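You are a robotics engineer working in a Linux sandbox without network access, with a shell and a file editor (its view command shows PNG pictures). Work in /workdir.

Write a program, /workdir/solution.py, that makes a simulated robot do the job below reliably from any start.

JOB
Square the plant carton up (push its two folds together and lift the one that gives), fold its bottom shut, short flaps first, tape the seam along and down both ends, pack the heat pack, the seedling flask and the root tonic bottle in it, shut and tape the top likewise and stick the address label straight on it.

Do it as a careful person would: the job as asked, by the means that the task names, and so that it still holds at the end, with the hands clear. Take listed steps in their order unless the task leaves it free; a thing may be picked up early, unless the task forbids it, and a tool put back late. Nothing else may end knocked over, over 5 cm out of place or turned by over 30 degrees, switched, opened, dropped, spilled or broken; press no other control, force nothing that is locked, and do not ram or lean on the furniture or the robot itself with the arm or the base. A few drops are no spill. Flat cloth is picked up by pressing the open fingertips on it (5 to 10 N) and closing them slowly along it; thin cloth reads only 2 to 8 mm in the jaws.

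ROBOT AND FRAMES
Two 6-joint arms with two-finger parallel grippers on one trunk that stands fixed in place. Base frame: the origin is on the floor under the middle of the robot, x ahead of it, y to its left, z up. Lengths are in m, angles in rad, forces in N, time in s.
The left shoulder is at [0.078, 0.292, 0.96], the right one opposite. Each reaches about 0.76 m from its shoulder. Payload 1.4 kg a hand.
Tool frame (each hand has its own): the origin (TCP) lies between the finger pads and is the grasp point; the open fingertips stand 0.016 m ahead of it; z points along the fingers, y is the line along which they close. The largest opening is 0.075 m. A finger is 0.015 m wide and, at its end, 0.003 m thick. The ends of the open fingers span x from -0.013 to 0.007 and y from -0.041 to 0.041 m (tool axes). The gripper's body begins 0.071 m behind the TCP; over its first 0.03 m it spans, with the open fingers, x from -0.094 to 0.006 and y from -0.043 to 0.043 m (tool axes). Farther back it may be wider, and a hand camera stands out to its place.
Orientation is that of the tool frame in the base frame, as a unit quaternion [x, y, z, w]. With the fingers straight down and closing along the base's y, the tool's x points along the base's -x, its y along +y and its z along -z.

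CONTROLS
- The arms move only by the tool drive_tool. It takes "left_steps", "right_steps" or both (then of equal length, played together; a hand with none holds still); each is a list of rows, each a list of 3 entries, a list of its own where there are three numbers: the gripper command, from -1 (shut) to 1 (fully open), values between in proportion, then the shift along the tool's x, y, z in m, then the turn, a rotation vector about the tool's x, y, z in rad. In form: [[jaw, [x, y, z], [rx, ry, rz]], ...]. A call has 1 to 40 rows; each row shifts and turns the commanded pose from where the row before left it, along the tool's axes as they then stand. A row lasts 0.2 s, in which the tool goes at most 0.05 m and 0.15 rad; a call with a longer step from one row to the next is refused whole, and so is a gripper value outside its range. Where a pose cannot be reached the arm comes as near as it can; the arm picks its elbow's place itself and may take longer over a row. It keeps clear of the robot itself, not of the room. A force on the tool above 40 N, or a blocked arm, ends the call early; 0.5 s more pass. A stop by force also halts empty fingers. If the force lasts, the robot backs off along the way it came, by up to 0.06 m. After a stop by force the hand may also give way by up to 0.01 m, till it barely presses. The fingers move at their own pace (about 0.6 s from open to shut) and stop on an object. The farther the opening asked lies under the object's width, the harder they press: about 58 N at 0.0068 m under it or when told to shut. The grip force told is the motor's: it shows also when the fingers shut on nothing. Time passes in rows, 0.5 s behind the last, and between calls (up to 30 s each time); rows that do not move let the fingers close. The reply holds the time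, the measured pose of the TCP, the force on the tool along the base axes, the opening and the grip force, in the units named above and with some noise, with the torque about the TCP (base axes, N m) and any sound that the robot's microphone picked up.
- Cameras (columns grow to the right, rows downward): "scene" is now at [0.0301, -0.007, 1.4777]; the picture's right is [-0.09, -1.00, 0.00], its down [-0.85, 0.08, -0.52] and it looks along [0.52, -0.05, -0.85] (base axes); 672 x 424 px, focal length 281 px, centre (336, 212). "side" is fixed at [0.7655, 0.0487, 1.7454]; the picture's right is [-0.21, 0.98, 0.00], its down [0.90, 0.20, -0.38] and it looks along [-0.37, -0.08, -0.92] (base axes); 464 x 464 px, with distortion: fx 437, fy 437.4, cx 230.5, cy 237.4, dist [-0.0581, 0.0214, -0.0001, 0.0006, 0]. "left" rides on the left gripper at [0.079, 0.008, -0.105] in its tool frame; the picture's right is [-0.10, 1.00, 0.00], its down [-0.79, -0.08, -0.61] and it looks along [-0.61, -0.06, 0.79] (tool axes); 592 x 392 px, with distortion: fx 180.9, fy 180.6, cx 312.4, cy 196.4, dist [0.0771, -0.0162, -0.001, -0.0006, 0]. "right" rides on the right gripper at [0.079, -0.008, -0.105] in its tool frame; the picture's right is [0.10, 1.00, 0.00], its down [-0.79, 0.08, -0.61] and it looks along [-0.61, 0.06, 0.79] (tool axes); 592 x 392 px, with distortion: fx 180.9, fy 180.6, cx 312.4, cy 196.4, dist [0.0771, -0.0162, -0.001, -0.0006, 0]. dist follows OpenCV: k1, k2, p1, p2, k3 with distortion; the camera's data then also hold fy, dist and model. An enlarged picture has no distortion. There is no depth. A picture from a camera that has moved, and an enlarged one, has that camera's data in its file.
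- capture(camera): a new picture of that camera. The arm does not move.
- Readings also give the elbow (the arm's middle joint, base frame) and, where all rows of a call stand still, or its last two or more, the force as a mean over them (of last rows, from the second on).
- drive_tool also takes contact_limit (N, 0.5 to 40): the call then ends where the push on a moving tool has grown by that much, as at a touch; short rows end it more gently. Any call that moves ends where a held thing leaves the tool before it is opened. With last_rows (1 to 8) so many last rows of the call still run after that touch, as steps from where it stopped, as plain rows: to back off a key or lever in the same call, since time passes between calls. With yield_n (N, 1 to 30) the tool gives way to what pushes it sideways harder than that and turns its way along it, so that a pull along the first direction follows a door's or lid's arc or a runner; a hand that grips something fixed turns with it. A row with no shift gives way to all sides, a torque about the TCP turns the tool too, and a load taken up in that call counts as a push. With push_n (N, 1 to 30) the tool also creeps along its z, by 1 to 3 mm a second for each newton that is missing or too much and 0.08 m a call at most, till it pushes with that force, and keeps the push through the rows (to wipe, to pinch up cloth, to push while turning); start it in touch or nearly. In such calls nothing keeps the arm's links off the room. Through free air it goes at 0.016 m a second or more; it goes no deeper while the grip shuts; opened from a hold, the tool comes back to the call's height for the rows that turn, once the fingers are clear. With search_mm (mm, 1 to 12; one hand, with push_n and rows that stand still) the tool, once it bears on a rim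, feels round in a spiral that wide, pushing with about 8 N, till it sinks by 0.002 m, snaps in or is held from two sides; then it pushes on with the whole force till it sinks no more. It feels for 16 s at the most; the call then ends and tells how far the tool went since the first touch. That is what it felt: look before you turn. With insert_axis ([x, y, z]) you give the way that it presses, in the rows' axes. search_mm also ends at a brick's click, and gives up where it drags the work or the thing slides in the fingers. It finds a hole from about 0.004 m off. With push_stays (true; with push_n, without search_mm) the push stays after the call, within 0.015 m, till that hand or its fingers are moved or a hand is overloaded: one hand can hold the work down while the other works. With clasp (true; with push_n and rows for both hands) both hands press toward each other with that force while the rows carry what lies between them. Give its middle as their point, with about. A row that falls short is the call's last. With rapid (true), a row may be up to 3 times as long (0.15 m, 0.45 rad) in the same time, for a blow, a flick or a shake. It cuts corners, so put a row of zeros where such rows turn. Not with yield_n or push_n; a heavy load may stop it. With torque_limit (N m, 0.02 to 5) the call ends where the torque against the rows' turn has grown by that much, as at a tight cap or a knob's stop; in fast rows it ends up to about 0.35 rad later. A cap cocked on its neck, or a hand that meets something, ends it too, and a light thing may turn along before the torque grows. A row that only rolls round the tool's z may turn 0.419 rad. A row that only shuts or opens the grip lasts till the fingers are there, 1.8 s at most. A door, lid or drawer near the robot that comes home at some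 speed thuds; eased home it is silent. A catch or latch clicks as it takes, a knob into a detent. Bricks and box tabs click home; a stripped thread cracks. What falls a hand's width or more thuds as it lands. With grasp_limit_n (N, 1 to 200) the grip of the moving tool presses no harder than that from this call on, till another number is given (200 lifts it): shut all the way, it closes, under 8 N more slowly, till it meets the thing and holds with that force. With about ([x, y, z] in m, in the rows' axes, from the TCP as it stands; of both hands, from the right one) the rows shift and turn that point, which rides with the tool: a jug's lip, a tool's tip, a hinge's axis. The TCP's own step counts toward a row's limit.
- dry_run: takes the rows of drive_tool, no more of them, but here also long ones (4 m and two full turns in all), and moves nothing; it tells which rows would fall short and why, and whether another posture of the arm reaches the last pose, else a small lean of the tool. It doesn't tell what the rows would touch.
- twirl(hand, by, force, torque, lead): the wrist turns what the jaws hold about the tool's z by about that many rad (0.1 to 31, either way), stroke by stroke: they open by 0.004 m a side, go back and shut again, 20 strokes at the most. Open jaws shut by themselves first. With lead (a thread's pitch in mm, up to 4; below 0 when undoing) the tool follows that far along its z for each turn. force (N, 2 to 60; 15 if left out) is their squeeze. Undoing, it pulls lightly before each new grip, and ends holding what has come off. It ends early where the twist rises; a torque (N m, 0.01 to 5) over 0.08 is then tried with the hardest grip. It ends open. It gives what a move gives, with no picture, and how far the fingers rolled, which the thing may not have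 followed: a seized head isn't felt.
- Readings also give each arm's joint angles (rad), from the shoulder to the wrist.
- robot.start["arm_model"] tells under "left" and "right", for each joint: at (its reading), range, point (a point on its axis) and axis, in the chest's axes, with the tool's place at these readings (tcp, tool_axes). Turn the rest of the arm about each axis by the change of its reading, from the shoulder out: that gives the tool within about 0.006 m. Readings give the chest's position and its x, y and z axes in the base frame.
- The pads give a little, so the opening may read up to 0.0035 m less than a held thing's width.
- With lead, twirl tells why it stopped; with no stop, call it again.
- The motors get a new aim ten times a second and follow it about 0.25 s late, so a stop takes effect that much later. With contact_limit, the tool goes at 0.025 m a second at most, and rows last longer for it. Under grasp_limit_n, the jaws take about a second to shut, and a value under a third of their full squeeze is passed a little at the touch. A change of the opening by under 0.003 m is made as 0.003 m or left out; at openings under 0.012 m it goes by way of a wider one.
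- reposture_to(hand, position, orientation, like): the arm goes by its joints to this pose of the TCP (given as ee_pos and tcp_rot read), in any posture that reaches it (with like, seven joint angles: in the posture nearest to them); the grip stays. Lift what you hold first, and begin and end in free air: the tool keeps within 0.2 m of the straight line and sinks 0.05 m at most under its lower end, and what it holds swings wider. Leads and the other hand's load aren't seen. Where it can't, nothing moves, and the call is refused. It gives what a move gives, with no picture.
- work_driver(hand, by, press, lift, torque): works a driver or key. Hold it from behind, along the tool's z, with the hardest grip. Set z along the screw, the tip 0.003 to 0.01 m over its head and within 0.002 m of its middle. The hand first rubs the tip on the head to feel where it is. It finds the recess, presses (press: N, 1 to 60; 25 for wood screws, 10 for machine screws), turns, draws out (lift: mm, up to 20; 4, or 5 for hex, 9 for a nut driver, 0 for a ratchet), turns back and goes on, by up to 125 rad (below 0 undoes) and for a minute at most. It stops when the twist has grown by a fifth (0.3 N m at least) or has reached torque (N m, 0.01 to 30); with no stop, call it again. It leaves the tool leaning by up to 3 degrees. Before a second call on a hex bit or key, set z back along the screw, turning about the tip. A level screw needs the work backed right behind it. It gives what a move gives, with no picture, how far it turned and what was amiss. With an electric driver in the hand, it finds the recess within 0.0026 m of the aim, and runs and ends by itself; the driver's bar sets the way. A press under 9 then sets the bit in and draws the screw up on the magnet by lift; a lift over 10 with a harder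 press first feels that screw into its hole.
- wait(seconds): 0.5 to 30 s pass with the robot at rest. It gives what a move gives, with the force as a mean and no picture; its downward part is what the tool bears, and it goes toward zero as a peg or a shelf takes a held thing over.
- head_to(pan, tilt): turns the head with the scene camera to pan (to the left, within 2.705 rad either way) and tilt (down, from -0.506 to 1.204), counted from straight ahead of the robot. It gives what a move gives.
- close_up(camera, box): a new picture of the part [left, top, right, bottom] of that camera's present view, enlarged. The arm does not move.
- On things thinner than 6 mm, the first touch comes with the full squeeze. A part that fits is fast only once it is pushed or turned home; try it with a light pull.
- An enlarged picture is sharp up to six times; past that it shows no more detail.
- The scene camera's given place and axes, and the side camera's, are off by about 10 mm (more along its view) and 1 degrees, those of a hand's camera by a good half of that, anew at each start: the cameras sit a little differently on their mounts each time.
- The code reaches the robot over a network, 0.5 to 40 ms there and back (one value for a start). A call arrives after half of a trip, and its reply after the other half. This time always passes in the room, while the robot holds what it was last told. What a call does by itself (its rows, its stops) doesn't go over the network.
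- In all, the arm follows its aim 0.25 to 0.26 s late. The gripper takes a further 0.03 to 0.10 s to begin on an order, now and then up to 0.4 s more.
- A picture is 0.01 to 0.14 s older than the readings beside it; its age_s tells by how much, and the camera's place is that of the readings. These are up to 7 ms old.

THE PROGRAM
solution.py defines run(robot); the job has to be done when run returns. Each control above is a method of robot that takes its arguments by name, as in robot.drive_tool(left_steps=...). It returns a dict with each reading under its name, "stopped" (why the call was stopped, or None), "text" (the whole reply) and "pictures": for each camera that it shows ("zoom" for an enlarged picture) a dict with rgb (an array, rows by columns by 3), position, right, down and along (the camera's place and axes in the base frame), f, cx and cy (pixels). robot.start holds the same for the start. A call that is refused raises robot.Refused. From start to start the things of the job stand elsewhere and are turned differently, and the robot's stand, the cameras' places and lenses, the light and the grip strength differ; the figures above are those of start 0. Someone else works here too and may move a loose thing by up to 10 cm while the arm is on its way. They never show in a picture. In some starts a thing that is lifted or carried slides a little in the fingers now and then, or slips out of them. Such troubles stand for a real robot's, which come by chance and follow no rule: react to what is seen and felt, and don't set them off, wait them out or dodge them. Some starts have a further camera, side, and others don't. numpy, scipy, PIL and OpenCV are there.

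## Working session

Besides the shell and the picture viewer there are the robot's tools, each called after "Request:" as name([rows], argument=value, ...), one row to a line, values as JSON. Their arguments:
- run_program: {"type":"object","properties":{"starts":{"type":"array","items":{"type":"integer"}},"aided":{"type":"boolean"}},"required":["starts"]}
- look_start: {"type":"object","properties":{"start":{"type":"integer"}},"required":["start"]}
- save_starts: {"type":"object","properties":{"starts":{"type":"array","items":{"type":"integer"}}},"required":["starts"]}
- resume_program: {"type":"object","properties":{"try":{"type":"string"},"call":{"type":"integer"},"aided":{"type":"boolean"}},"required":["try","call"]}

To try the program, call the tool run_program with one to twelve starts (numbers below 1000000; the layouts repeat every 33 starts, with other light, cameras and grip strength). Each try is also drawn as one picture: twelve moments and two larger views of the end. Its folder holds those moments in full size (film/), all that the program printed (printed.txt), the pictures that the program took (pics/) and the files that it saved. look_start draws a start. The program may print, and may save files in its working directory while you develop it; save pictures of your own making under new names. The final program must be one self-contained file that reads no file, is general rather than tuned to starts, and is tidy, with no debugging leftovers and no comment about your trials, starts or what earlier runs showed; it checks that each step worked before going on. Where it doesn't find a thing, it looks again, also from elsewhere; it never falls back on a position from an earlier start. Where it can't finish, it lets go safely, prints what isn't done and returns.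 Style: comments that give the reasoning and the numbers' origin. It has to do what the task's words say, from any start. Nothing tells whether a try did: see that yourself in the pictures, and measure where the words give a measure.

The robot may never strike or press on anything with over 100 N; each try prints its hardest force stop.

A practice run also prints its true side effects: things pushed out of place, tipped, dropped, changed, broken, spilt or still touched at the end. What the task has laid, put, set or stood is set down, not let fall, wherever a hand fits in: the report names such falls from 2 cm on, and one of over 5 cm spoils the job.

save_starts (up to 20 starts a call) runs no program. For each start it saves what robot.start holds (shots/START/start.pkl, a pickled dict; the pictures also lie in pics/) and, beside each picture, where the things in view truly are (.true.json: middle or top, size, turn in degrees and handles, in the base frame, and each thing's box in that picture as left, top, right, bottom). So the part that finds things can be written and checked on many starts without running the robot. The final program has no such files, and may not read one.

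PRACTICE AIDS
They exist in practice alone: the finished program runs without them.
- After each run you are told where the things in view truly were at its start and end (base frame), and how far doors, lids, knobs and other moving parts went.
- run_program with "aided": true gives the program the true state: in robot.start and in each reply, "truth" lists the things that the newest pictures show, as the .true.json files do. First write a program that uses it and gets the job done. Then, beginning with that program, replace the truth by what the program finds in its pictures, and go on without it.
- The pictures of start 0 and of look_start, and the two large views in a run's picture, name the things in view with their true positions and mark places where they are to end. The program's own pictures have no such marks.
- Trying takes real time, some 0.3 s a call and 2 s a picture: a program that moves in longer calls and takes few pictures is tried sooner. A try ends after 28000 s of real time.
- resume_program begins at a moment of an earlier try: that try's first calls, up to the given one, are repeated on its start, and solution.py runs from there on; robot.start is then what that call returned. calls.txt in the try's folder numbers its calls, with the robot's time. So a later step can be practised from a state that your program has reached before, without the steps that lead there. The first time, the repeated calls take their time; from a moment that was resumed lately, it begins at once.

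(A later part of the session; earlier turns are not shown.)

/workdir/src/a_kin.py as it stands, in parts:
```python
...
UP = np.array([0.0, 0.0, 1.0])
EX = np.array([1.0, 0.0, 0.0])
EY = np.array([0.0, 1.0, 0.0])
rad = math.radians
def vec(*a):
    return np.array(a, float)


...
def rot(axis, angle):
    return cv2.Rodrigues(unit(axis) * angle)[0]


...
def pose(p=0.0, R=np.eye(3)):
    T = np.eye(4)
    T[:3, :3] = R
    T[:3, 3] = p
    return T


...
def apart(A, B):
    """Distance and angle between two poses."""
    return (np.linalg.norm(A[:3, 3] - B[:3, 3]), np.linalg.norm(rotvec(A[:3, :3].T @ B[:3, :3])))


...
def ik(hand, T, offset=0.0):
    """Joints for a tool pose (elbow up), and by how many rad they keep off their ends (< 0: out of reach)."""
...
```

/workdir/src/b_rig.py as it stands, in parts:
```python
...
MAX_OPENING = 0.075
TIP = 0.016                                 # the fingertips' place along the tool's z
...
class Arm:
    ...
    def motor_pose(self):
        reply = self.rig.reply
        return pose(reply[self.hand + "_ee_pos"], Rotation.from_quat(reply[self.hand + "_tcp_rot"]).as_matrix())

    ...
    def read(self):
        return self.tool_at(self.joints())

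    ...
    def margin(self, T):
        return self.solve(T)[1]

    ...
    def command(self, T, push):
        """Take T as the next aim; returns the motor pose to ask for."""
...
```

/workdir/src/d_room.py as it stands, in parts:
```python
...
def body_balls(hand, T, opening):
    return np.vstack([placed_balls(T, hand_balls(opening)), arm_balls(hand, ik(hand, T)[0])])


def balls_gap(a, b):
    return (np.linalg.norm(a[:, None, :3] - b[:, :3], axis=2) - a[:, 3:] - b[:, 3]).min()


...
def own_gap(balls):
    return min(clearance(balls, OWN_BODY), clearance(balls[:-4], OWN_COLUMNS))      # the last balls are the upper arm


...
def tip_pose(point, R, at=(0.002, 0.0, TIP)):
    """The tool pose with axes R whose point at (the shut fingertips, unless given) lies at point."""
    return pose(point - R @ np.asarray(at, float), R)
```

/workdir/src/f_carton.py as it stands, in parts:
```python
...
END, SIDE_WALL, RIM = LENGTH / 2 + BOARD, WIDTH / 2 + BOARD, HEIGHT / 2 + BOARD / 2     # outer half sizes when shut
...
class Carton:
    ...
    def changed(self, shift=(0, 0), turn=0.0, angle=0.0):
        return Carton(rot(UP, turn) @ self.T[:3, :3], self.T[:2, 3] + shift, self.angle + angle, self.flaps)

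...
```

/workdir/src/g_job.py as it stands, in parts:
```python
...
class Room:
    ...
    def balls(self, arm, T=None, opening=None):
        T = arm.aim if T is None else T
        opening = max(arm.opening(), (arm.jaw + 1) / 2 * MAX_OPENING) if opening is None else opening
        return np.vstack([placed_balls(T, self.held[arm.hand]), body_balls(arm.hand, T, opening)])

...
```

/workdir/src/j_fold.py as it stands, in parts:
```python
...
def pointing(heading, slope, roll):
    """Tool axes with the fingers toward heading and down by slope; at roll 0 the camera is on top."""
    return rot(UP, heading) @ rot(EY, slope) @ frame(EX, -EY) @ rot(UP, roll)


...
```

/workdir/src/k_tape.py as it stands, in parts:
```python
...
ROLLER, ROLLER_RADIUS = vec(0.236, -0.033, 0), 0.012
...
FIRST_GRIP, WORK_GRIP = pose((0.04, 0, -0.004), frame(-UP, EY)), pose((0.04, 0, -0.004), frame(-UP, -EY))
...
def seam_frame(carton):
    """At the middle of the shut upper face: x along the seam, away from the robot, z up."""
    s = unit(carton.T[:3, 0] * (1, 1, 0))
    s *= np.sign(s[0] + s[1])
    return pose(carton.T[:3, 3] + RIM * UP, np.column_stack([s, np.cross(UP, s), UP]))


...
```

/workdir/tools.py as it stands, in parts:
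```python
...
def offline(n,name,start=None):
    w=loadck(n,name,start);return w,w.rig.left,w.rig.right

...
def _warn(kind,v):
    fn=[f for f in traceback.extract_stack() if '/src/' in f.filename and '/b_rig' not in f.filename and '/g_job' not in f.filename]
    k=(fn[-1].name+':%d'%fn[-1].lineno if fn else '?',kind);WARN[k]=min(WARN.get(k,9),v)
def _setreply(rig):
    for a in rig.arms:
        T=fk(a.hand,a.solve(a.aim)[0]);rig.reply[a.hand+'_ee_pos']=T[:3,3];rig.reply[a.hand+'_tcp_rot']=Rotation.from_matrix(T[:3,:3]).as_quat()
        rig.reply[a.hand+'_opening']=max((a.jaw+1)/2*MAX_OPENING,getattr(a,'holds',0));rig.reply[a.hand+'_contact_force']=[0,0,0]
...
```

Request:
resume_program(try="runs/065_start17", call=295, aided=true)

```text
start 17: the program ran to its end; ended at 581 s after 39 calls; force stops 0; side effects: mo gun is still touched; picture: runs/071_start17/film.png
truly, at the start (base frame, m): plant carton middle [0.467, 0.049, 0.742], turned -86.0 degrees; heat pack middle [0.593, 0.217, 0.751], turned 60.0 degrees; plant carton inside top [0.418, 0.046, 0.818], turned -86.0 degrees; seedling flask middle [0.442, 0.234, 0.779], turned 173.0 degrees; root tonic bottle middle [0.711, 0.214, 0.781], turned 143.0 degrees; address label middle [0.585, -0.263, 0.815], turned -128.0 degrees; plant carton back bottom flap middle [0.383, -0.106, 0.751], turned to 0.0 degrees (shut 90.0, open 0.0); plant carton front bottom flap middle [0.374, 0.044, 0.742], turned to 0.0 degrees (shut 90.0, open 0.0); plant carton left bottom flap middle [0.375, 0.079, 0.748], turned to 0.0 degrees (shut 90.0, open 0.0); plant carton back wall middle [0.477, -0.1, 0.751], turned to 178.0 degrees (shut 90.0, open 0.0); plant carton left wall middle [0.465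, 0.085, 0.748], turned to 2.0 degrees (shut 90.0, open 0.0); plant carton back top flap middle [0.57, -0.094, 0.751], turned to 0.0 degrees (shut 90.0, open 0.0); plant carton front top flap middle [0.561, 0.055, 0.742], turned to 0.0 degrees (shut 90.0, open 0.0); plant carton left top flap middle [0.555, 0.09, 0.748], turned to 0.0 degrees (shut 90.0, open 0.0); green tape gun middle [0.517, 0.37, 0.769], turned 1.0 degrees
truly, at the end (base frame, m): plant carton middle [0.477, 0.006, 0.871], turned -172.0 degrees; heat pack middle [0.593, 0.226, 0.751], turned 62.0 degrees; plant carton inside top [0.488, -0.07, 0.921], turned -172.0 degrees; seedling flask middle [0.442, 0.234, 0.779], turned 173.0 degrees; root tonic bottle middle [0.711, 0.214, 0.781], turned 143.0 degrees; address label middle [0.585, -0.263, 0.815], turned -128.0 degrees; green tape gun middle [0.281, 0.034, 1.075], turned 38.0 degrees; plant carton right bottom flap middle [0.412, -0.082, 0.922], turned to 91.7 degrees (shut 90.0, open 0.0); plant carton front bottom flap middle [0.481, -0.024, 0.95], turned to 53.3 degrees (shut 90.0, open 0.0); plant carton right wall middle [0.374, -0.086, 0.871], turned to 87.4 degrees (shut 90.0, open 0.0); plant carton back bottom flap middle [0.487, -0.118, 0.951], turned to 50.8 degrees (shut 90.0, open 0.0); plant carton left bottom flap middle [0.557, -0.059, 0.921], turned to 93.8 degrees (shut 90.0, open 0.0); plant carton back wall middle [0.491, -0.147, 0.871], turned to 92.6 degrees (shut 90.0, open 0.0); plant carton right top flap middle [0.373, -0.085, 0.782], turned to -0.0 degrees (shut 90.0, open 0.0); plant carton front top flap middle [0.477, 0.005, 0.778], turned to 1.2 degrees (shut 90.0, open 0.0); plant carton left wall middle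 [0.595, -0.056, 0.871], turned to 87.4 degrees (shut 90.0, open 0.0)
truly, parts that move: plant carton back bottom flap turns from 90 (shut) to 0 (open) degrees: 0 at the start, 0 to 90.4 on the way, 50.8 at the end; plant carton front bottom flap turns from 90 (shut) to 0 (open) degrees: 0 at the start, 0 to 90.5 on the way, 53.3 at the end; plant carton left bottom flap turns from 90 (shut) to 0 (open) degrees: 0 at the start, 0 to 93.9 on the way, 93.8 at the end; plant carton back wall turns from 90 (shut) to 0 (open) degrees: 178 at the start, 91.3 to 178 on the way, 92.6 at the end; plant carton left wall turns from 90 (shut) to 0 (open) degrees: 2 at the start, 2 to 88.7 on the way, 87.4 at the end; plant carton back top flap turns from 90 (shut) to 0 (open) degrees: 0 at the start, 0 to 0 on the way, 0 at the end; plant carton front top flap turns from 90 (shut) to 0 (open) degrees: 0 at the start, 0 to 1.5 on the way, 1.2 at the end; plant carton left top flap turns from 90 (shut) to 0 (open) degrees: 0 at the start, 0 to 0 on the way, 0 at the end
```

```bash
cd /workdir; R=$(./last); cut -c1-150 $R/log.txt | sed 's/  */ /g';  python3 -c "
import cv2,glob,numpy as np
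a=cv2.imread(sorted(glob.glob('$R/s_*'))[-1]);cv2.imwrite('/tmp/a.png',np.clip(a*1.8,0,255).astype('uint8'))"
```

```text
[296] go [-0.1355 -0.075 10. 0. 0. ] [-0.1349 -0. -0.0765] [ 0.0622 0.0016 -0.0028] []
[297] go [-0.1205 -0.075 10. 0. 0. ] [-0.1225 -0.0017 -0.0758] [ 0.0622 0.0013 -0.0029] []
[298] go [-0.1205 -0.075 10. 2.5 0. ] [-0.12 -0.0016 -0.0756] [ 0.0622 0.0015 -0.0029] []
[299] go [-0.1205 -0.075 10. 5. 0. ] [-0.1178 -0.0012 -0.0756] [ 0.0619 0.0021 -0.0032] []
[300] go [-0.1205 -0.06 10. 5. 0. ] [-0.118 0.0056 -0.0683] [ 0.0619 0.0025 -0.0031] []
[301] go [-0.1205 -0.045 10. 5. 0. ] [-0.1176 0.0047 -0.0544] [ 0.0619 0.0025 -0.0031] ['heard: rip']
[302] go [-0.1205 -0.03 10. 5. 0. ] [-0.1171 0.0055 -0.0403] [ 0.0619 0.0025 -0.0031] []
[303] go [-0.1205 -0.015 10. 5. 0. ] [-0.1166 0.0053 -0.0267] [ 0.0618 0.0026 -0.0031] ['heard: rip']
[304] go [-0.1205 -0.015 10. 0. 0. ] [-0.122 0.003 -0.0239] [ 0.0624 0.0019 -0.0029] []
[305] go [-0.1355 -0.015 10. 0. 0. ] [-0.1349 0.0038 -0.0227] [ 0.0623 0.0018 -0.003 ] []
[306] go [-0.1355 -0.08 10. 0. 0. ] [-0.1352 0.004 -0.0878] [ 0.0623 0.0018 -0.003 ] ['heard: snap']
[307] go [-0.1355 -0.075 10. 0. 0. ] [-0.1343 0.0531 -0.0814] [ 0.0623 0.0018 -0.003 ] []
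[308] go [-0.1205 -0.075 10. 0. 0. ] [-0.1208 0.0548 -0.0819] [ 0.0622 0.0019 -0.003 ] []
[309] go [-0.1205 -0.075 10. 1.25 0. ] [-0.1196 0.0557 -0.0826] [ 0.0622 0.002 -0.0029] []
[310] go [-0.1205 -0.075 10. 2.5 0. ] [-0.1186 0.0564 -0.0824] [ 0.0616 0.0025 -0.003 ] []
[311] go [-0.1205 -0.06 10. 2.5 0. ] [-0.1186 0.0577 -0.0696] [ 0.0616 0.0025 -0.0031] []
[312] go [-0.1205 -0.045 10. 2.5 0. ] [-0.1185 0.0579 -0.0564] [ 0.0616 0.0025 -0.0031] []
[313] go [-0.1205 -0.03 10. 2.5 0. ] [-0.1181 0.0578 -0.0414] [ 0.0616 0.0025 -0.0031] []
[314] go [-0.1205 -0.015 10. 2.5 0. ] [-0.1178 0.0577 -0.0269] [ 0.0616 0.0025 -0.0031] []
[315] go [-0.1205 -0.015 10. 0. 0. ] [-0.1205 0.0567 -0.0258] [ 0.0622 0.0013 -0.0031] []
[316] go [-0.1355 -0.015 10. 0. 0. ] [-0.1341 0.0568 -0.0243] [ 0.0624 0.0015 -0.0029] []
[317] go [-0.1355 -0.08 10. 0. 0. ] [-0.1347 0.0565 -0.0886] [ 0.0623 0.0014 -0.0029] []
[318] go [-0.1355 -0.075 10. 0. 0. ] [-0.134 -0.0413 -0.0832] [ 0.0623 0.0014 -0.0029] []
[319] go [-0.1205 -0.075 10. 0. 0. ] [-0.1212 -0.0423 -0.0836] [ 0.0623 0.0014 -0.0029] []
[320] go [-0.1205 -0.075 10. 1.85 0. ] [-0.1192 -0.0419 -0.0833] [ 0.0614 0.0015 -0.0031] []
[321] go [-0.1205 -0.075 10. 3.7 0. ] [-0.1182 -0.0416 -0.0837] [ 0.0612 0.0012 -0.0033] []
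[322] go [-0.1205 -0.06 10. 3.7 0. ] [-0.1179 -0.0377 -0.0742] [ 0.0613 0.0015 -0.0031] []
 !! call 323 drive_tool None ['left hand out of reach, approached as far as the arm can: row 2 (row 2: the arm would meet the other arm; short by 0.0
[323] go [-0.1205 -0.045 10. 3.7 0. ] [-0.1178 -0.0377 -0.0681] [ 0.0613 0.0015 -0.0031] []
 !! call 324 drive_tool None ['left hand out of reach, approached as far as the arm can: row 1 (row 1: the arm would meet the other arm; short by 0.0
[324] go [-0.1205 -0.03 10. 3.7 0. ] [-0.1178 -0.0381 -0.0678] [ 0.0613 0.0016 -0.0031] []
 !! call 325 drive_tool None ['left hand out of reach, approached as far as the arm can: row 1 (row 1: the arm would meet the other arm; short by 0.0
[325] go [-0.1205 -0.015 10. 3.7 0. ] [-0.1176 -0.0384 -0.0676] [ 0.0613 0.0012 -0.0031] []
 !! call 326 drive_tool None ['left hand out of reach, approached as far as the arm can: row 1 (row 1: the arm would meet the other arm; short by 0.0
[326] go [-0.1205 -0.015 10. 0. 0. ] [-0.1179 -0.0382 -0.0674] [ 0.0613 0.0013 -0.0031] []
 !! call 327 drive_tool None ['left hand out of reach, approached as far as the arm can: row 1 (row 1: the arm would meet the other arm; short by 0.0
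[327] go [-0.1355 -0.015 10. 0. 0. ] [-0.1178 -0.0384 -0.0673] [ 0.0612 0.0012 -0.0031] []
 !! call 328 drive_tool None ['left hand out of reach, approached as far as the arm can: row 1 (row 1: the arm would meet the other arm; short by 0.0
[328] go [-0.1355 -0.08 10. 0. 0. ] [-0.1182 -0.0405 -0.0651] [ 0.061 0.0016 -0.0034] []
 !! call 329 drive_tool stopped in row 2 (right hand): the arm was blocked (hand on something outside); the commanded pose is now the measured one ['
[329] go [-0.1505 -0.06 10. 0. 0. ] [-0.1261 -0.0142 -0.0958] [0.073 0.0083 0.017 ] []
None
```

View /tmp/a.png

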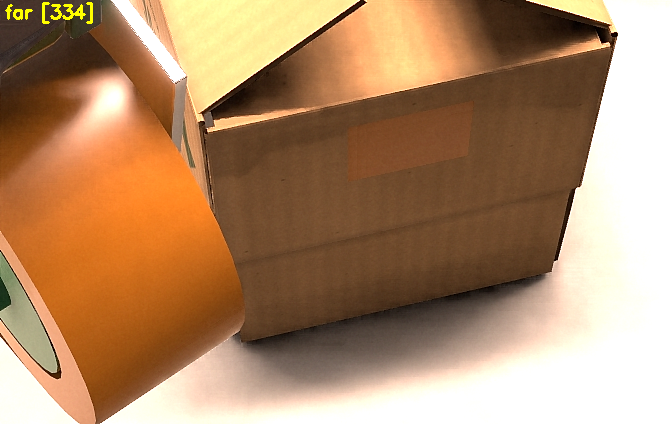

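```bash
cd /workdir; sed -n 1,75p src/c_see.py; grep -n "^def \|^class " tools.py
```

```text
# ------------------------------------------------------------------- cameras

TABLE = 0.74            # height of the work top in the base frame


class View:
    """A picture with its camera: T holds the picture's right, down and along as columns."""

    def __init__(self, picture, T=None):
        self.rgb = picture["rgb"]
        if T is None:
            u, _, vt = np.linalg.svd(np.column_stack([picture["right"], picture["down"], picture["along"]]))
            T = pose(picture["position"], u @ vt)
        self.T = T
        self.f = vec(picture["f"], picture.get("fy", picture["f"]))
        self.c = vec(picture["cx"], picture["cy"]) - 0.5
        self.dist = np.array(picture["dist"], float) if picture.get("dist") is not None else None
        self.size = vec(self.rgb.shape[1], self.rgb.shape[0])

    def project(self, points, T=None):
        p = apply(inv(self.T if T is None else T), points)
        n = p[..., :2] / np.maximum(p[..., 2:], 1e-3)
        if self.dist is not None:
            k1, k2, p1, p2, _ = self.dist
            x, y = n[..., 0], n[..., 1]
            r2 = np.minimum(x * x + y * y, 4.0)
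            k = 1 + k1 * r2 + k2 * r2 * r2
            n = np.stack([x * k + 2 * p1 * x * y + p2 * (r2 + 2 * x * x),
                          y * k + p1 * (r2 + 2 * y * y) + 2 * p2 * x * y], -1)
        return n * self.f + self.c

    def rays(self, pixels):
        n = (np.asarray(pixels, float) - self.c) / self.f
        if self.dist is not None:
            n = cv2.undistortPoints(n.reshape(-1, 1, 2), np.eye(3), self.dist).reshape(n.shape)
        return np.concatenate([n, np.ones_like(n[..., :1])], -1) @ self.T[:3, :3].T

    def on_plane(self, pixels, z):
        d = self.rays(pixels)
        return self.T[:3, 3] + d * ((z - self.T[2, 3]) / d[..., 2:])

    def sample(self, image, points):
        """The image (this view's size) looked up at a grid of points in the base frame."""
        uv = self.project(points).astype(np.float32)
        return cv2.remap(image, uv[..., 0], uv[..., 1], cv2.INTER_LINEAR)

    def box_round(self, points, margin=0.1):
        uv = self.project(points)
        low, high = uv.min(0), uv.max(0)
        pad = margin * (high - low).max()
        return [*np.maximum(low - pad, 0), *np.minimum(high + pad, self.size)]


def blur(image, sigma):
    return cv2.GaussianBlur(image, (0, 0), sigma)


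def hsv_of(rgb):
    """Hue (degrees), saturation and value (0 to 1) once the grey of the work top is made neutral."""
    f = blur(rgb.astype(np.float32), 0.8) / 255
    top, low = f.max(2), f.min(2)
    grey = f[(top - low < 0.25 * top) & (top > 0.3) & (top < 0.9)]
    if len(grey) > 500:
        tint = np.median(grey, 0)
        f = f * (tint.mean() / tint).astype(np.float32)
    return cv2.split(cv2.cvtColor(f, cv2.COLOR_RGB2HSV))


def warmth(rgb):
    """Red less blue: high on lit card, low on the work top, the print, shadows and the robot."""
    f = rgb.astype(np.float32)
    return f[..., 0] - f[..., 2]


4:def lastrun(k=1): return sorted(glob.glob('/workdir/runs/*'),key=lambda s:int(s.split('/')[-1].split('_')[0]))[-k]
5:def rundir(n): return glob.glob('/workdir/runs/%03d_*'%n)[0]
6:def loadpic(f):
8:def save(im,f='/tmp/a.png'): cv2.imwrite(f,im[:,:,::-1] if im.ndim==3 else im)
9:def ortho(v,x0,x1,y0,y1,z,res=0.0005,grid=0.05):
19:def note(*a): print(*a)
20:def rundir(n,start=None): return glob.glob('/workdir/runs/%03d_start%s'%(n,'*' if start is None else start))[0]
21:def recpics(R):
27:def mpose(r,h): return pose(r['last'][h+'_ee_pos'],Rotation.from_quat(r['last'][h+'_tcp_rot']).as_matrix())
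28:def truth0(start):
33:def true_flat(start):
37:class _W: pass
38:def loadck(n,name,start=None):
44:def recview(w,r):
47:def planeview(v,M,a0,a1,b0,b1,z,res=0.00025,grid=0.01,lab=2):
58:def things0(start):
63:def job0(start):
68:def offline(n,name,start=None):
73:def _warn(kind,v):
76:def _setreply(rig):
80:def _mockplay(self,paths,pushes=None,**o):
94:def mock(start=None,w=None):
110:def warns(): return '; '.join('%s %s %.3f'%(*k,v) for k,v in WARN.items())
111:def why(w,arm,way,cartons,op):
```

```bash
cd /workdir; sed -n 19,57p tools.py; sed -n 73,110p tools.py; sed -n 100,173p src/e_cal.py
```

```text
def note(*a): print(*a)
def rundir(n,start=None): return glob.glob('/workdir/runs/%03d_start%s'%(n,'*' if start is None else start))[0]
def recpics(R):
    """records of a run with their pictures attached"""
    rec=pickle.load(open(R+'/rec.pkl','rb'));fs=sorted((f for f in glob.glob(R+'/pics/*.png') if not os.path.basename(f).startswith('000')),key=lambda f:int(os.path.basename(f).split('_')[0]))
    rs=[r for r in rec if r['pics']];fs=fs[len(fs)-len(rs):]
    for r,f in zip(rs,fs): r['file']=f
    return rs
def mpose(r,h): return pose(r['last'][h+'_ee_pos'],Rotation.from_quat(r['last'][h+'_tcp_rot']).as_matrix())
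def truth0(start):
    th={}
    for f in glob.glob(f'/workdir/shots/{start}/pics/*.true.json'):
        for t in json.load(open(f))['things']: th[t['name']]=t
    return th
def true_flat(start):
    t=truth0(start)['plant carton inside'];yaw=rad(t['yaw']+90)
    return vec(*apply(flat_pose(*t['top'][:2],yaw),(0.0495,-0.075,0))[:2],yaw)

class _W: pass
def loadck(n,name,start=None):
    import io
    N0,b=pickle.load(open(rundir(n,start)+'/ck_%s.pkl'%name,'rb'));w=Job.__new__(Job) if 'Job' in globals() else _W()
    class U(pickle.Unpickler):
        def persistent_load(self,k): return None if k in('robot','img') else globals()[k[2:]]
    w.__dict__.update(U(io.BytesIO(b)).load());return w
def recview(w,r):
    """calibrated View of a recorded picture"""
    w.rig.reply=r['last'];return w.eyes.placed(r['args']['camera'],loadpic(r['file']))
def planeview(v,M,a0,a1,b0,b1,z,res=0.00025,grid=0.01,lab=2):
    a=np.arange(a0,a1,res);b=np.arange(b0,b1,res)
    P=np.stack(np.broadcast_arrays(a[None,:],b[:,None],z),-1)
    im=v.sample(v.rgb,apply(M,P));k=int(round(grid/res))
    for i in range(0,len(a),k):
        im[::4,i]=(0,255,255)
        if i%(k*lab)==0: cv2.putText(im,'%d'%round(a[i]*1000),(i,10),0,0.35,(255,255,0))
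    for i in range(0,len(b),k):
        im[i,::4]=(0,255,255)
        if i%(k*lab)==0: cv2.putText(im,'%d'%round(b[i]*1000),(0,i),0,0.35,(255,255,0))
    return im
def _warn(kind,v):
    fn=[f for f in traceback.extract_stack() if '/src/' in f.filename and '/b_rig' not in f.filename and '/g_job' not in f.filename]
    k=(fn[-1].name+':%d'%fn[-1].lineno if fn else '?',kind);WARN[k]=min(WARN.get(k,9),v)
def _setreply(rig):
    for a in rig.arms:
        T=fk(a.hand,a.solve(a.aim)[0]);rig.reply[a.hand+'_ee_pos']=T[:3,3];rig.reply[a.hand+'_tcp_rot']=Rotation.from_matrix(T[:3,:3]).as_quat()
        rig.reply[a.hand+'_opening']=max((a.jaw+1)/2*MAX_OPENING,getattr(a,'holds',0));rig.reply[a.hand+'_contact_force']=[0,0,0]
def _mockplay(self,paths,pushes=None,**o):
    w=self.job;n=max(len(p) for p in paths.values())
    for i in range(n):
        for a,p in paths.items(): a.aim=p[min(i,len(p)-1)]
        _setreply(self);B={a:w.balls(a) for a in self.arms}
        g=balls_gap(*B.values())
        if g<-0.004: _warn('arms',g)
        for a in paths:
            if a.margin(a.aim)<0.03: _warn(a.hand+' margin',a.margin(a.aim))
            if own_gap(B[a])<0.02: _warn(a.hand+' own',own_gap(B[a]))
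            for k,t in w.things.items():
                if k!='carton' and t.gap(B[a])<0.003: _warn(a.hand+' '+k,t.gap(B[a]))
    self.rows+=n+3
    return None
def mock(start=None,w=None):
    Rig.play=_mockplay;Rig.call=lambda *a,**k:None
    if w is None:
        w=job0(start);things=w.things;rig=Rig.__new__(Rig);rig.reply={}
        for h in HANDS: rig.reply.update({h+'_ee_pos':PARK[h][:3,3],h+'_tcp_rot':Rotation.from_matrix(PARK[h][:3,:3]).as_quat(),h+'_opening':0.075})
        rig.left,rig.right=rig.arms=[Arm(rig,h) for h in HANDS];w.rig=rig;w.eyes=None;Room.__init__(w,rig);w.things=things
        w.set_carton(lying(flat_pose(*true_flat(start)),FLAT_ANGLE))
    w.rig.job=w;w.rig.rows=0
    def see(guess=None,shear=False):
        if guess is not None: w.set_carton(guess)
        return 0.0
    w.see_carton=see
    def sf(eyes):
        C=w.carton.as_flat();return vec(C[0,3],C[1,3],math.atan2(C[1,0],C[0,0])),None
    globals()['see_flat']=sf;globals()['note']=lambda *a:NOTES.append(' '.join(str(np.round(x,3)) if isinstance(x,(float,np.ndarray)) else str(x) for x in a));NOTES.clear()
    WARN.clear();return w
def warns(): return '; '.join('%s %s %.3f'%(*k,v) for k,v in WARN.items())
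    P, image = apply(C, points), blur(warmth(view.rgb), 0.6)
    for reach in (8, 5, 3, 2):
        view.T = nudged(T0, x)
        ok, found, normal = find_edges(view, image, P, tangents @ C[:3, :3].T, inward @ C[:3, :3].T, reach, 6, free)
        x = robust_fit(lambda x: np.sum((view.project(P, nudged(T0, x)) - found) * normal, 1)[ok],
                       x, [0.03] * 3 + [0.1] * 3, scale=reach / 6)
    return points[ok], found[ok], normal[ok]


def solve_offsets(sightings, guess, x):
    """x: the carton's place (3), then for each hand its joint offsets (6), camera mount error (6) and shift (3)."""
    def residuals(x):
        C, out = flat_pose(*(guess + x[:3])), []
        for hand, q, mount, view, points, found, normal in sightings:
            own = x[3:18] if hand == "left" else x[18:]
            T = nudged(shifted(fk(hand, q + own[:6]), own[12:]) @ mount, own[6:12])
            out.append(np.sum((view.project(apply(C, points), T) - found) * normal, 1))
        return out

    # Spreads as the robot's description gives them; a picture's points err together, hence the factor 1/5.
    sigma = np.r_[0.012, 0.012, 0.012, ([0.012] * 3 + [0.04] * 3 + [0.005] * 3 + [0.008] * 3 + [0.01] * 3) * 2] / 5
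    for scale in (8, 3, 1, 0.6):
        x = robust_fit(lambda x: np.concatenate(residuals(x)), x, sigma * scale / 0.6, 2, scale)
    return x, [np.median(np.abs(r)) for r in residuals(x)]


def see_flat(eyes):
    guess = find_flat(eyes.look())
    if guess is None:
        return None, None
    view = eyes.close(corners(flat_pose(*guess), FLAT_HALF), margin=0.06)
    return fit_flat(view, guess), view


def calibrate(rig, eyes):
    """Returns whether the offsets could be found."""
    guess, scene = see_flat(eyes)
    if guess is None:
        return False
    sightings, x = [], np.zeros(33)
    for hand in HANDS:
        for T in calibration_poses(hand, flat_pose(*guess), 9):
            rig.arm(hand).swing(T)
            view = eyes.look(hand)
            seen = sight_flat(view, flat_pose(*guess))
            if len(seen[0]) > 50:
                sightings.append((hand, rig.arm(hand).joints(), eyes.mount[hand], view, *seen))
        rig.arm(hand).swing(PARK[hand])
    after, _ = see_flat(eyes)
    if after is None or np.abs(after - guess).max() > 0.003 or not sightings:
        return False                        # the carton was moved meanwhile
    x, errors = solve_offsets(sightings, guess, x)
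    sightings = [s for s, e in zip(sightings, errors) if e < 1.5]
    if min(sum(s[0] == h for s in sightings) for h in HANDS) < 6:
        return False
    x, errors = solve_offsets(sightings, guess, x)
    note("calibration", np.round(errors, 1))
    for hand, own in zip(HANDS, (x[3:18], x[18:])):
        rig.arm(hand).set_offset(own[:6], own[12:])
        eyes.fix[hand] = nudged(eyes.mount[hand], own[6:12]) @ inv(eyes.mount[hand])

    # The scene camera: the edges it saw of the carton must fall where the hands found them.
    points, tangents, inward = flat_edges()
    seen, C, T0 = flat_pose(*guess), flat_pose(*(guess + x[:3])), scene.T
    ok, found, normal = find_edges(scene, blur(warmth(scene.rgb), 0.8), apply(seen, points),
                                   tangents @ seen[:3, :3].T, inward @ seen[:3, :3].T, 5, 8)
    y = np.zeros(6)
    for scale in (20, 5, 1):
        y = robust_fit(lambda y: np.sum((scene.project(apply(C, points), nudged(T0, y)) - found) * normal, 1)[ok],
                       y, vec(0.006, 0.006, 0.01, 0.012, 0.012, 0.012) * scale / 4, 2, scale)
    note("scene", y, guess + x[:3])
    eyes.fix["scene"] = nudged(T0, y) @ inv(T0) @ eyes.fix["scene"]
    return True
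```

```bash
cd /workdir; python3 -c "
import cv2,numpy as np
H=cv2.getPerspectiveTransform(np.float32([(209,132),(612,47),(580,187),(228,263)]),np.float32([(78,-3),(-78,-3),(-78,-111),(78,-111)]))
print(cv2.perspectiveTransform(np.float32([[(348,127),(470,103),(470,155),(348,181)]]),H))"; ls shots/17/pics
```

```text
[[[ 24.810791 -20.45958 ]
  [-23.597284 -21.821926]
  [-25.96915  -62.399845]
  [ 25.026073 -62.328503]]]
000_left.json
000_left.png
000_left.true.json
000_right.json
000_right.png
000_right.true.json
000_scene.json
000_scene.png
000_scene.true.json
000_side.json
000_side.png
000_side.true.json
```

```bash
cd /workdir; cat src/d_room.py; cat > /tmp/q.py <<'EOF'
exec(open('tools.py').read())
import pickle,glob
w,L,R=offline(65,'ready')
S=seam_frame(w.carton)
def G(TL,TR):
    a,b=body_balls('left',TL,0.022),body_balls('right',TR,0.075)
    d=np.linalg.norm(a[:,None,:3]-b[None,:,:3],axis=2)-a[:,None,3]-b[None,:,3];i,k=np.unravel_index(d.argmin(),d.shape)
    return '%.3f (%d/%d %d)'%(d.min(),i,len(a),k)
for n,cs in (('070',(317,318,319,320,322)),('071',(303,321,322,323,324,326))):
    rec=pickle.load(open(glob.glob('runs/%s*/rec.pkl'%n)[0],'rb'))
    for r in rec:
        if r['n'] in cs:
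            w.rig.reply=r['r']
            print(n,r['n'],'told',G(r['told']['left'],r['told']['right']),'meas',G(L.motor_pose(),R.motor_pose()),'toldL',G(r['told']['left'],R.motor_pose()),[l for l in r['r']['text'].split('\n') if 'reach' in l])
EOF
python3 /tmp/q.py
```

```text
# ----------------------------------------------------------------- clearance
# The gripper's outline was measured in enlarged pictures. Each finger is a wedge, straight along the
# tool's +x side, where the camera stands out on its stalk.

FINGER = ((0.016, -0.003, 0.008, 0.003), (0.005, -0.014, 0.009, 0.004), (-0.006, -0.025, 0.010, 0.006),
          (-0.023, -0.043, 0.010, 0.015), (-0.040, -0.062, 0.010, 0.025), (-0.052, -0.090, 0.010, 0.028),
          (-0.066, -0.090, 0.010, 0.030))  # z, from x, to x, thickness


def hand_balls(opening):
    """Balls (x, y, z, radius) in the tool frame that stand for the gripper."""
    balls = [(x, s * (opening / 2 + y), z, 0.0) for z, x0, x1, thick in FINGER for s in (-1, 1) for y in (0, thick)
             for x in np.linspace(x0, x1, 2 + int((x1 - x0) / 0.03))]
    balls += [(x, y, -0.077, 0.010) for x in (-0.085, -0.057, -0.028, 0.0) for y in (-0.035, -0.012, 0.012, 0.035)]
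    balls += [(-0.044, 0, z, 0.031) for z in (-0.10, -0.125)] + [(-0.08, 0, -0.098, 0.014)]
    balls += [(x, 0, -0.122, 0.008) for x in (-0.005, 0.012, 0.029, 0.046, 0.063)] + [(0.087, 0, -0.117, 0.021)]
    return np.array(balls)


FINGER_BALLS = np.count_nonzero(hand_balls(0)[:, 3] == 0)       # these come first


def arm_balls(hand, q):
    """Balls that stand for the wrist's motors and the two links."""
    _, (_, shoulder, elbow, pitch, wrist, _), axes = chain(hand, q)
    balls = [(*wrist, 0.042), (*pitch, 0.045)] + [(*(wrist + 0.04 * axes[4]), 0.04)]
    balls += [(*(pitch + (elbow - pitch) * s), 0.045) for s in np.arange(1, 6) / 5]
    return np.array(balls + [(*(elbow + (shoulder - elbow) * s), 0.05) for s in (0.25, 0.5, 0.75)])


def placed_balls(T, balls):
    return np.column_stack([apply(T, balls[:, :3]), balls[:, 3]])


def body_balls(hand, T, opening):
    return np.vstack([placed_balls(T, hand_balls(opening)), arm_balls(hand, ik(hand, T)[0])])


def balls_gap(a, b):
    return (np.linalg.norm(a[:, None, :3] - b[:, :3], axis=2) - a[:, 3:] - b[:, 3]).min()


class Thing:
    """A box, or an upright cylinder, about the pose T."""

    def __init__(self, T, half, is_round=False):
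        self.T, self.half, self.is_round = T, np.asarray(half, float), is_round

    def gap(self, balls):
        p = np.abs((balls[:, :3] - self.T[:3, 3]) @ self.T[:3, :3])
        if self.is_round:
            p = np.column_stack([np.hypot(p[:, 0], p[:, 1]) - self.half[0], p[:, 2] - self.half[2]])
        else:
            p = p - self.half
        return (np.linalg.norm(np.maximum(p, 0), axis=1) + np.minimum(p.max(1), 0) - balls[:, 3]).min()

    def rim(self):
        """Points round its upper edge."""
        if self.is_round:
            return placed_balls(self.T, np.array([(math.cos(a), math.sin(a), 1, 0) for a in np.arange(16) * math.pi / 8]) * (*self.half, 0))
        return self.footprint() + vec(0, 0, self.half[2], 0)

    def footprint(self):
        """Balls along its outline, at half its height."""
        if self.is_round:
            return np.array([[*self.T[:3, 3], self.half[0]]])
        s = np.linspace(-1, 1, 9)
        return placed_balls(self.T, np.array([(a, b, 0, 0) for a in s for b in s if 1 in (abs(a), abs(b))]) * (*self.half, 0))


# The robot's own platform, head pole and arm columns, fitted to what dry_run refuses.
OWN_BODY = [Thing(pose((0.0, 0.0, 0.75)), (0.16, 0.48, 0.10)), Thing(pose((0.0, 0.0, 1.1)), (0.045, 0.045, 0.5), True)]
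OWN_COLUMNS = [Thing(pose((BASE_X, s * BASE_Y, 0.9)), (0.045, 0.045, 0.13), True) for s in (1, -1)]


def own_gap(balls):
    return min(clearance(balls, OWN_BODY), clearance(balls[:-4], OWN_COLUMNS))      # the last balls are the upper arm


def clearance(balls, things):
    return min((t.gap(balls) for t in things), default=1.0)


def tip_pose(point, R, at=(0.002, 0.0, TIP)):
    """The tool pose with axes R whose point at (the shut fingertips, unless given) lies at point."""
    return pose(point - R @ np.asarray(at, float), R)

070 317 told 0.038 (3/132 125) meas 0.052 (6/132 125) toldL 0.034 (3/132 125) []
070 318 told 0.029 (1/132 126) meas 0.051 (6/132 125) toldL 0.029 (2/132 126) []
070 319 told 0.025 (5/132 126) meas 0.057 (6/132 125) toldL 0.027 (4/132 126) []
070 320 told 0.077 (3/132 127) meas 0.053 (4/132 126) toldL 0.065 (3/132 127) ['left hand out of reach, approached as far as the arm can: row 2 (row 2: the arm would meet the other arm; short by 0.009 m and 0.0 rad)']
070 322 told 0.092 (4/132 126) meas 0.053 (4/132 126) toldL 0.093 (4/132 126) ['left hand out of reach, approached as far as the arm can: row 1 (row 1: the arm would meet the other arm; short by 0.036 m and 0.105 rad)']
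071 303 told 0.034 (3/132 126) meas 0.049 (6/132 125) toldL 0.032 (1/132 125) []
071 321 told -0.004 (6/132 125) meas 0.050 (52/132 125) toldL 0.021 (14/132 125) []
071 322 told -0.013 (4/132 125) meas 0.044 (37/132 125) toldL 0.002 (4/132 125) []
071 323 told -0.013 (5/132 125) meas 0.040 (37/132 125) toldL -0.007 (4/132 125) ['left hand out of reach, approached as far as the arm can: row 2 (row 2: the arm would meet the other arm; short by 0.003 m and 0.0 rad)']
071 324 told -0.011 (3/132 126) meas 0.039 (37/132 125) toldL -0.011 (4/132 125) ['left hand out of reach, approached as far as the arm can: row 1 (row 1: the arm would meet the other arm; short by 0.026 m and 0.07 rad)', 'right hand out of reach, approached as far as the arm can: row 1 (row 1: the arm would meet the other arm; short by 0.004 m and 0.017 rad)']
071 326 told -0.014 (1/132 126) meas 0.039 (37/132 125) toldL -0.015 (2/132 126) ['left hand out of reach, approached as far as the arm can: row 1 (row 1: the arm would meet the other arm; short by 0.026 m and 0.07 rad)', 'right hand out of reach, approached as far as the arm can: row 1 (row 1: the arm would meet the other arm; short by 0.005 m and 0.017 rad)']
```

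```bash
cd /workdir; python3 - <<'EOF'
s=open('tools.py').read()
s=s.replace("""        for a,p in paths.items(): a.aim=p[min(i,len(p)-1)]
        _setreply(self)""","""        for a,p in paths.items():
            f=(pushes or {}).get(a);f=np.zeros(3) if f is None else np.asarray(f,float)
            a.push=f[i] if f.ndim==2 else a.push+(f-a.push)/(n-i)
            a.told=a.command(p[min(i,len(p)-1)],a.push)
        T={a:body_balls(a.hand,a.told,(a.jaw+1)/2*MAX_OPENING) for a in self.arms};g=balls_gap(*T.values())
        if g<0.03: _warn('told arms',g)
        for a in paths:
            if own_gap(T[a])<0.01: _warn(a.hand+' told own',own_gap(T[a]))
            if ik(a.hand,a.told)[1]<0.01: _warn(a.hand+' told margin',ik(a.hand,a.told)[1])
            if apart(a.told,a.aim)[0]>0.12: _warn(a.hand+' told far',-apart(a.told,a.aim)[0])
        _setreply(self)""")
open('tools.py','w').write(s)
EOF
cat > exp/k7.py <<'EOF'
exec(open('tools.py').read())
w,L,R=offline(65,'ready')
def cmd(a,T,f):
    t=copy.copy(a);t.aim=T;t.lead=np.zeros(6);t.trim=np.zeros(6);return t.command(T,f)
c0=w.carton
for xy,psi in (((0.45,0),30),((0.45,0.04),30),((0.45,0.04),25),((0.47,0.04),25),((0.43,0.04),25),((0.45,0.08),20)):
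  c=c0.changed(vec(*xy)-c0.T[:2,3],rad(psi-30));S=seam_frame(c);SR=S[:3,:3]
  def G(x,z,lean):
    Rm=rot(EY,-rad(lean))@np.column_stack([-UP,-EX,EY]);return S@pose(vec(x,0,z)-Rm@ROLLER,Rm)@WORK_GRIP
  def hold(t,h,slope,z): return S@tip_pose(vec(t,0,z),pointing(rad(h),rad(slope),math.pi),vec(0.005,0,TIP))
  for lean in (10,0):
    gp=[(G(-END-0.04,-0.065,lean),vec(0,0,0)),(G(-END-0.012,-0.065,lean),vec(5.5,0,1)),(G(-END-0.012,0,lean),vec(1.5,0,1)),(G(-END+0.005,0.012,lean),vec(0,0,-2)),(G(-0.08,0.012,lean),vec(1,0,-7))]
    last=[(G(END+0.012,z,-55),vec(-5.5,0,-1)) for z in (0,-0.065)]
    out=[]
    for t,h,sl in ((0.06,55,30),(0.08,55,30),(0.06,70,30),(0.08,70,30),(0.08,70,22),(0.06,80,25)):
      H=hold(t,h,sl,0);Ht=cmd(R,H,-15*UP);b=body_balls('right',Ht,0.075);bt=w.balls(R,H)
      out.append('%3.0f/%3.0f m%.2f'%(1000*min(balls_gap(body_balls('left',cmd(L,T,SR@f),0.022),b) for T,f in gp),1000*min(balls_gap(w.balls(L,T),bt) for T,f in gp),min(R.margin(H),ik('right',Ht)[1])))
    print(xy,psi,lean,'L m%.2f own%.0f last%.2f |'%(min(min(L.margin(T),ik('left',cmd(L,T,SR@f))[1]) for T,f in gp),1000*min(own_gap(w.balls(L,T)) for T,f in gp),min(min(L.margin(T),ik('left',cmd(L,T,SR@f))[1]) for T,f in last)),' | '.join(out))
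EOF
python3 exp/k7.py
```

```text
(0.45, 0) 30 10 L m0.63 own81 last0.11 |  29/ 32 m0.69 |  27/ 29 m0.65 |  34/ 36 m0.30 |  28/ 31 m0.12 |  37/ 42 m0.28 |  55/ 26 m-0.10
(0.45, 0) 30 0 L m0.65 own101 last0.11 |  28/ 32 m0.69 |  27/ 32 m0.65 |  33/ 40 m0.30 |  32/ 29 m0.12 |  41/ 40 m0.28 |  61/ 29 m-0.10
(0.45, 0.04) 30 10 L m0.51 own79 last0.11 |  39/ 37 m0.71 |  38/ 43 m0.52 |  47/ 51 m0.21 |  46/ 42 m0.02 |  54/ 56 m0.21 |  68/ 50 m-0.15
(0.45, 0.04) 30 0 L m0.54 own83 last0.11 |  39/ 37 m0.71 |  38/ 41 m0.52 |  47/ 48 m0.21 |  50/ 43 m0.02 |  56/ 55 m0.21 |  71/ 50 m-0.15
(0.45, 0.04) 25 10 L m0.45 own69 last-0.12 |  52/ 37 m0.81 |  54/ 55 m0.65 |  64/ 51 m0.38 |  66/ 66 m0.19 |  75/ 67 m0.41 |  75/ 62 m0.08
(0.45, 0.04) 25 0 L m0.49 own77 last-0.12 |  52/ 37 m0.81 |  52/ 51 m0.65 |  64/ 51 m0.38 |  66/ 63 m0.19 |  75/ 67 m0.41 |  75/ 62 m0.08
(0.47, 0.04) 25 10 L m0.48 own74 last-0.31 |  49/ 37 m0.66 |  52/ 54 m0.47 |  61/ 51 m0.20 |  63/ 57 m0.01 |  70/ 67 m0.22 |  83/ 62 m-0.11
(0.47, 0.04) 25 0 L m0.54 own83 last-0.31 |  49/ 37 m0.66 |  52/ 48 m0.47 |  60/ 51 m0.20 |  65/ 56 m0.01 |  72/ 67 m0.22 |  84/ 62 m-0.11
(0.43, 0.04) 25 10 L m0.42 own62 last0.07 |  56/ 37 m0.82 |  56/ 55 m0.82 |  69/ 51 m0.57 |  69/ 69 m0.38 |  78/ 67 m0.50 |  79/ 62 m0.28
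(0.43, 0.04) 25 0 L m0.46 own70 last0.07 |  54/ 37 m0.82 |  53/ 54 m0.82 |  66/ 51 m0.57 |  66/ 68 m0.38 |  78/ 67 m0.50 |  78/ 62 m0.28
(0.45, 0.08) 20 10 L m0.31 own39 last-0.35 |  75/ 37 m0.78 |  80/ 55 m0.59 |  91/ 51 m0.41 |  95/ 69 m0.22 | 106/ 67 m0.46 | 107/ 62 m0.20
(0.45, 0.08) 20 0 L m0.39 own54 last-0.35 |  74/ 37 m0.78 |  75/ 55 m0.59 |  86/ 51 m0.41 |  92/ 69 m0.22 | 105/ 67 m0.46 | 105/ 62 m0.20
```

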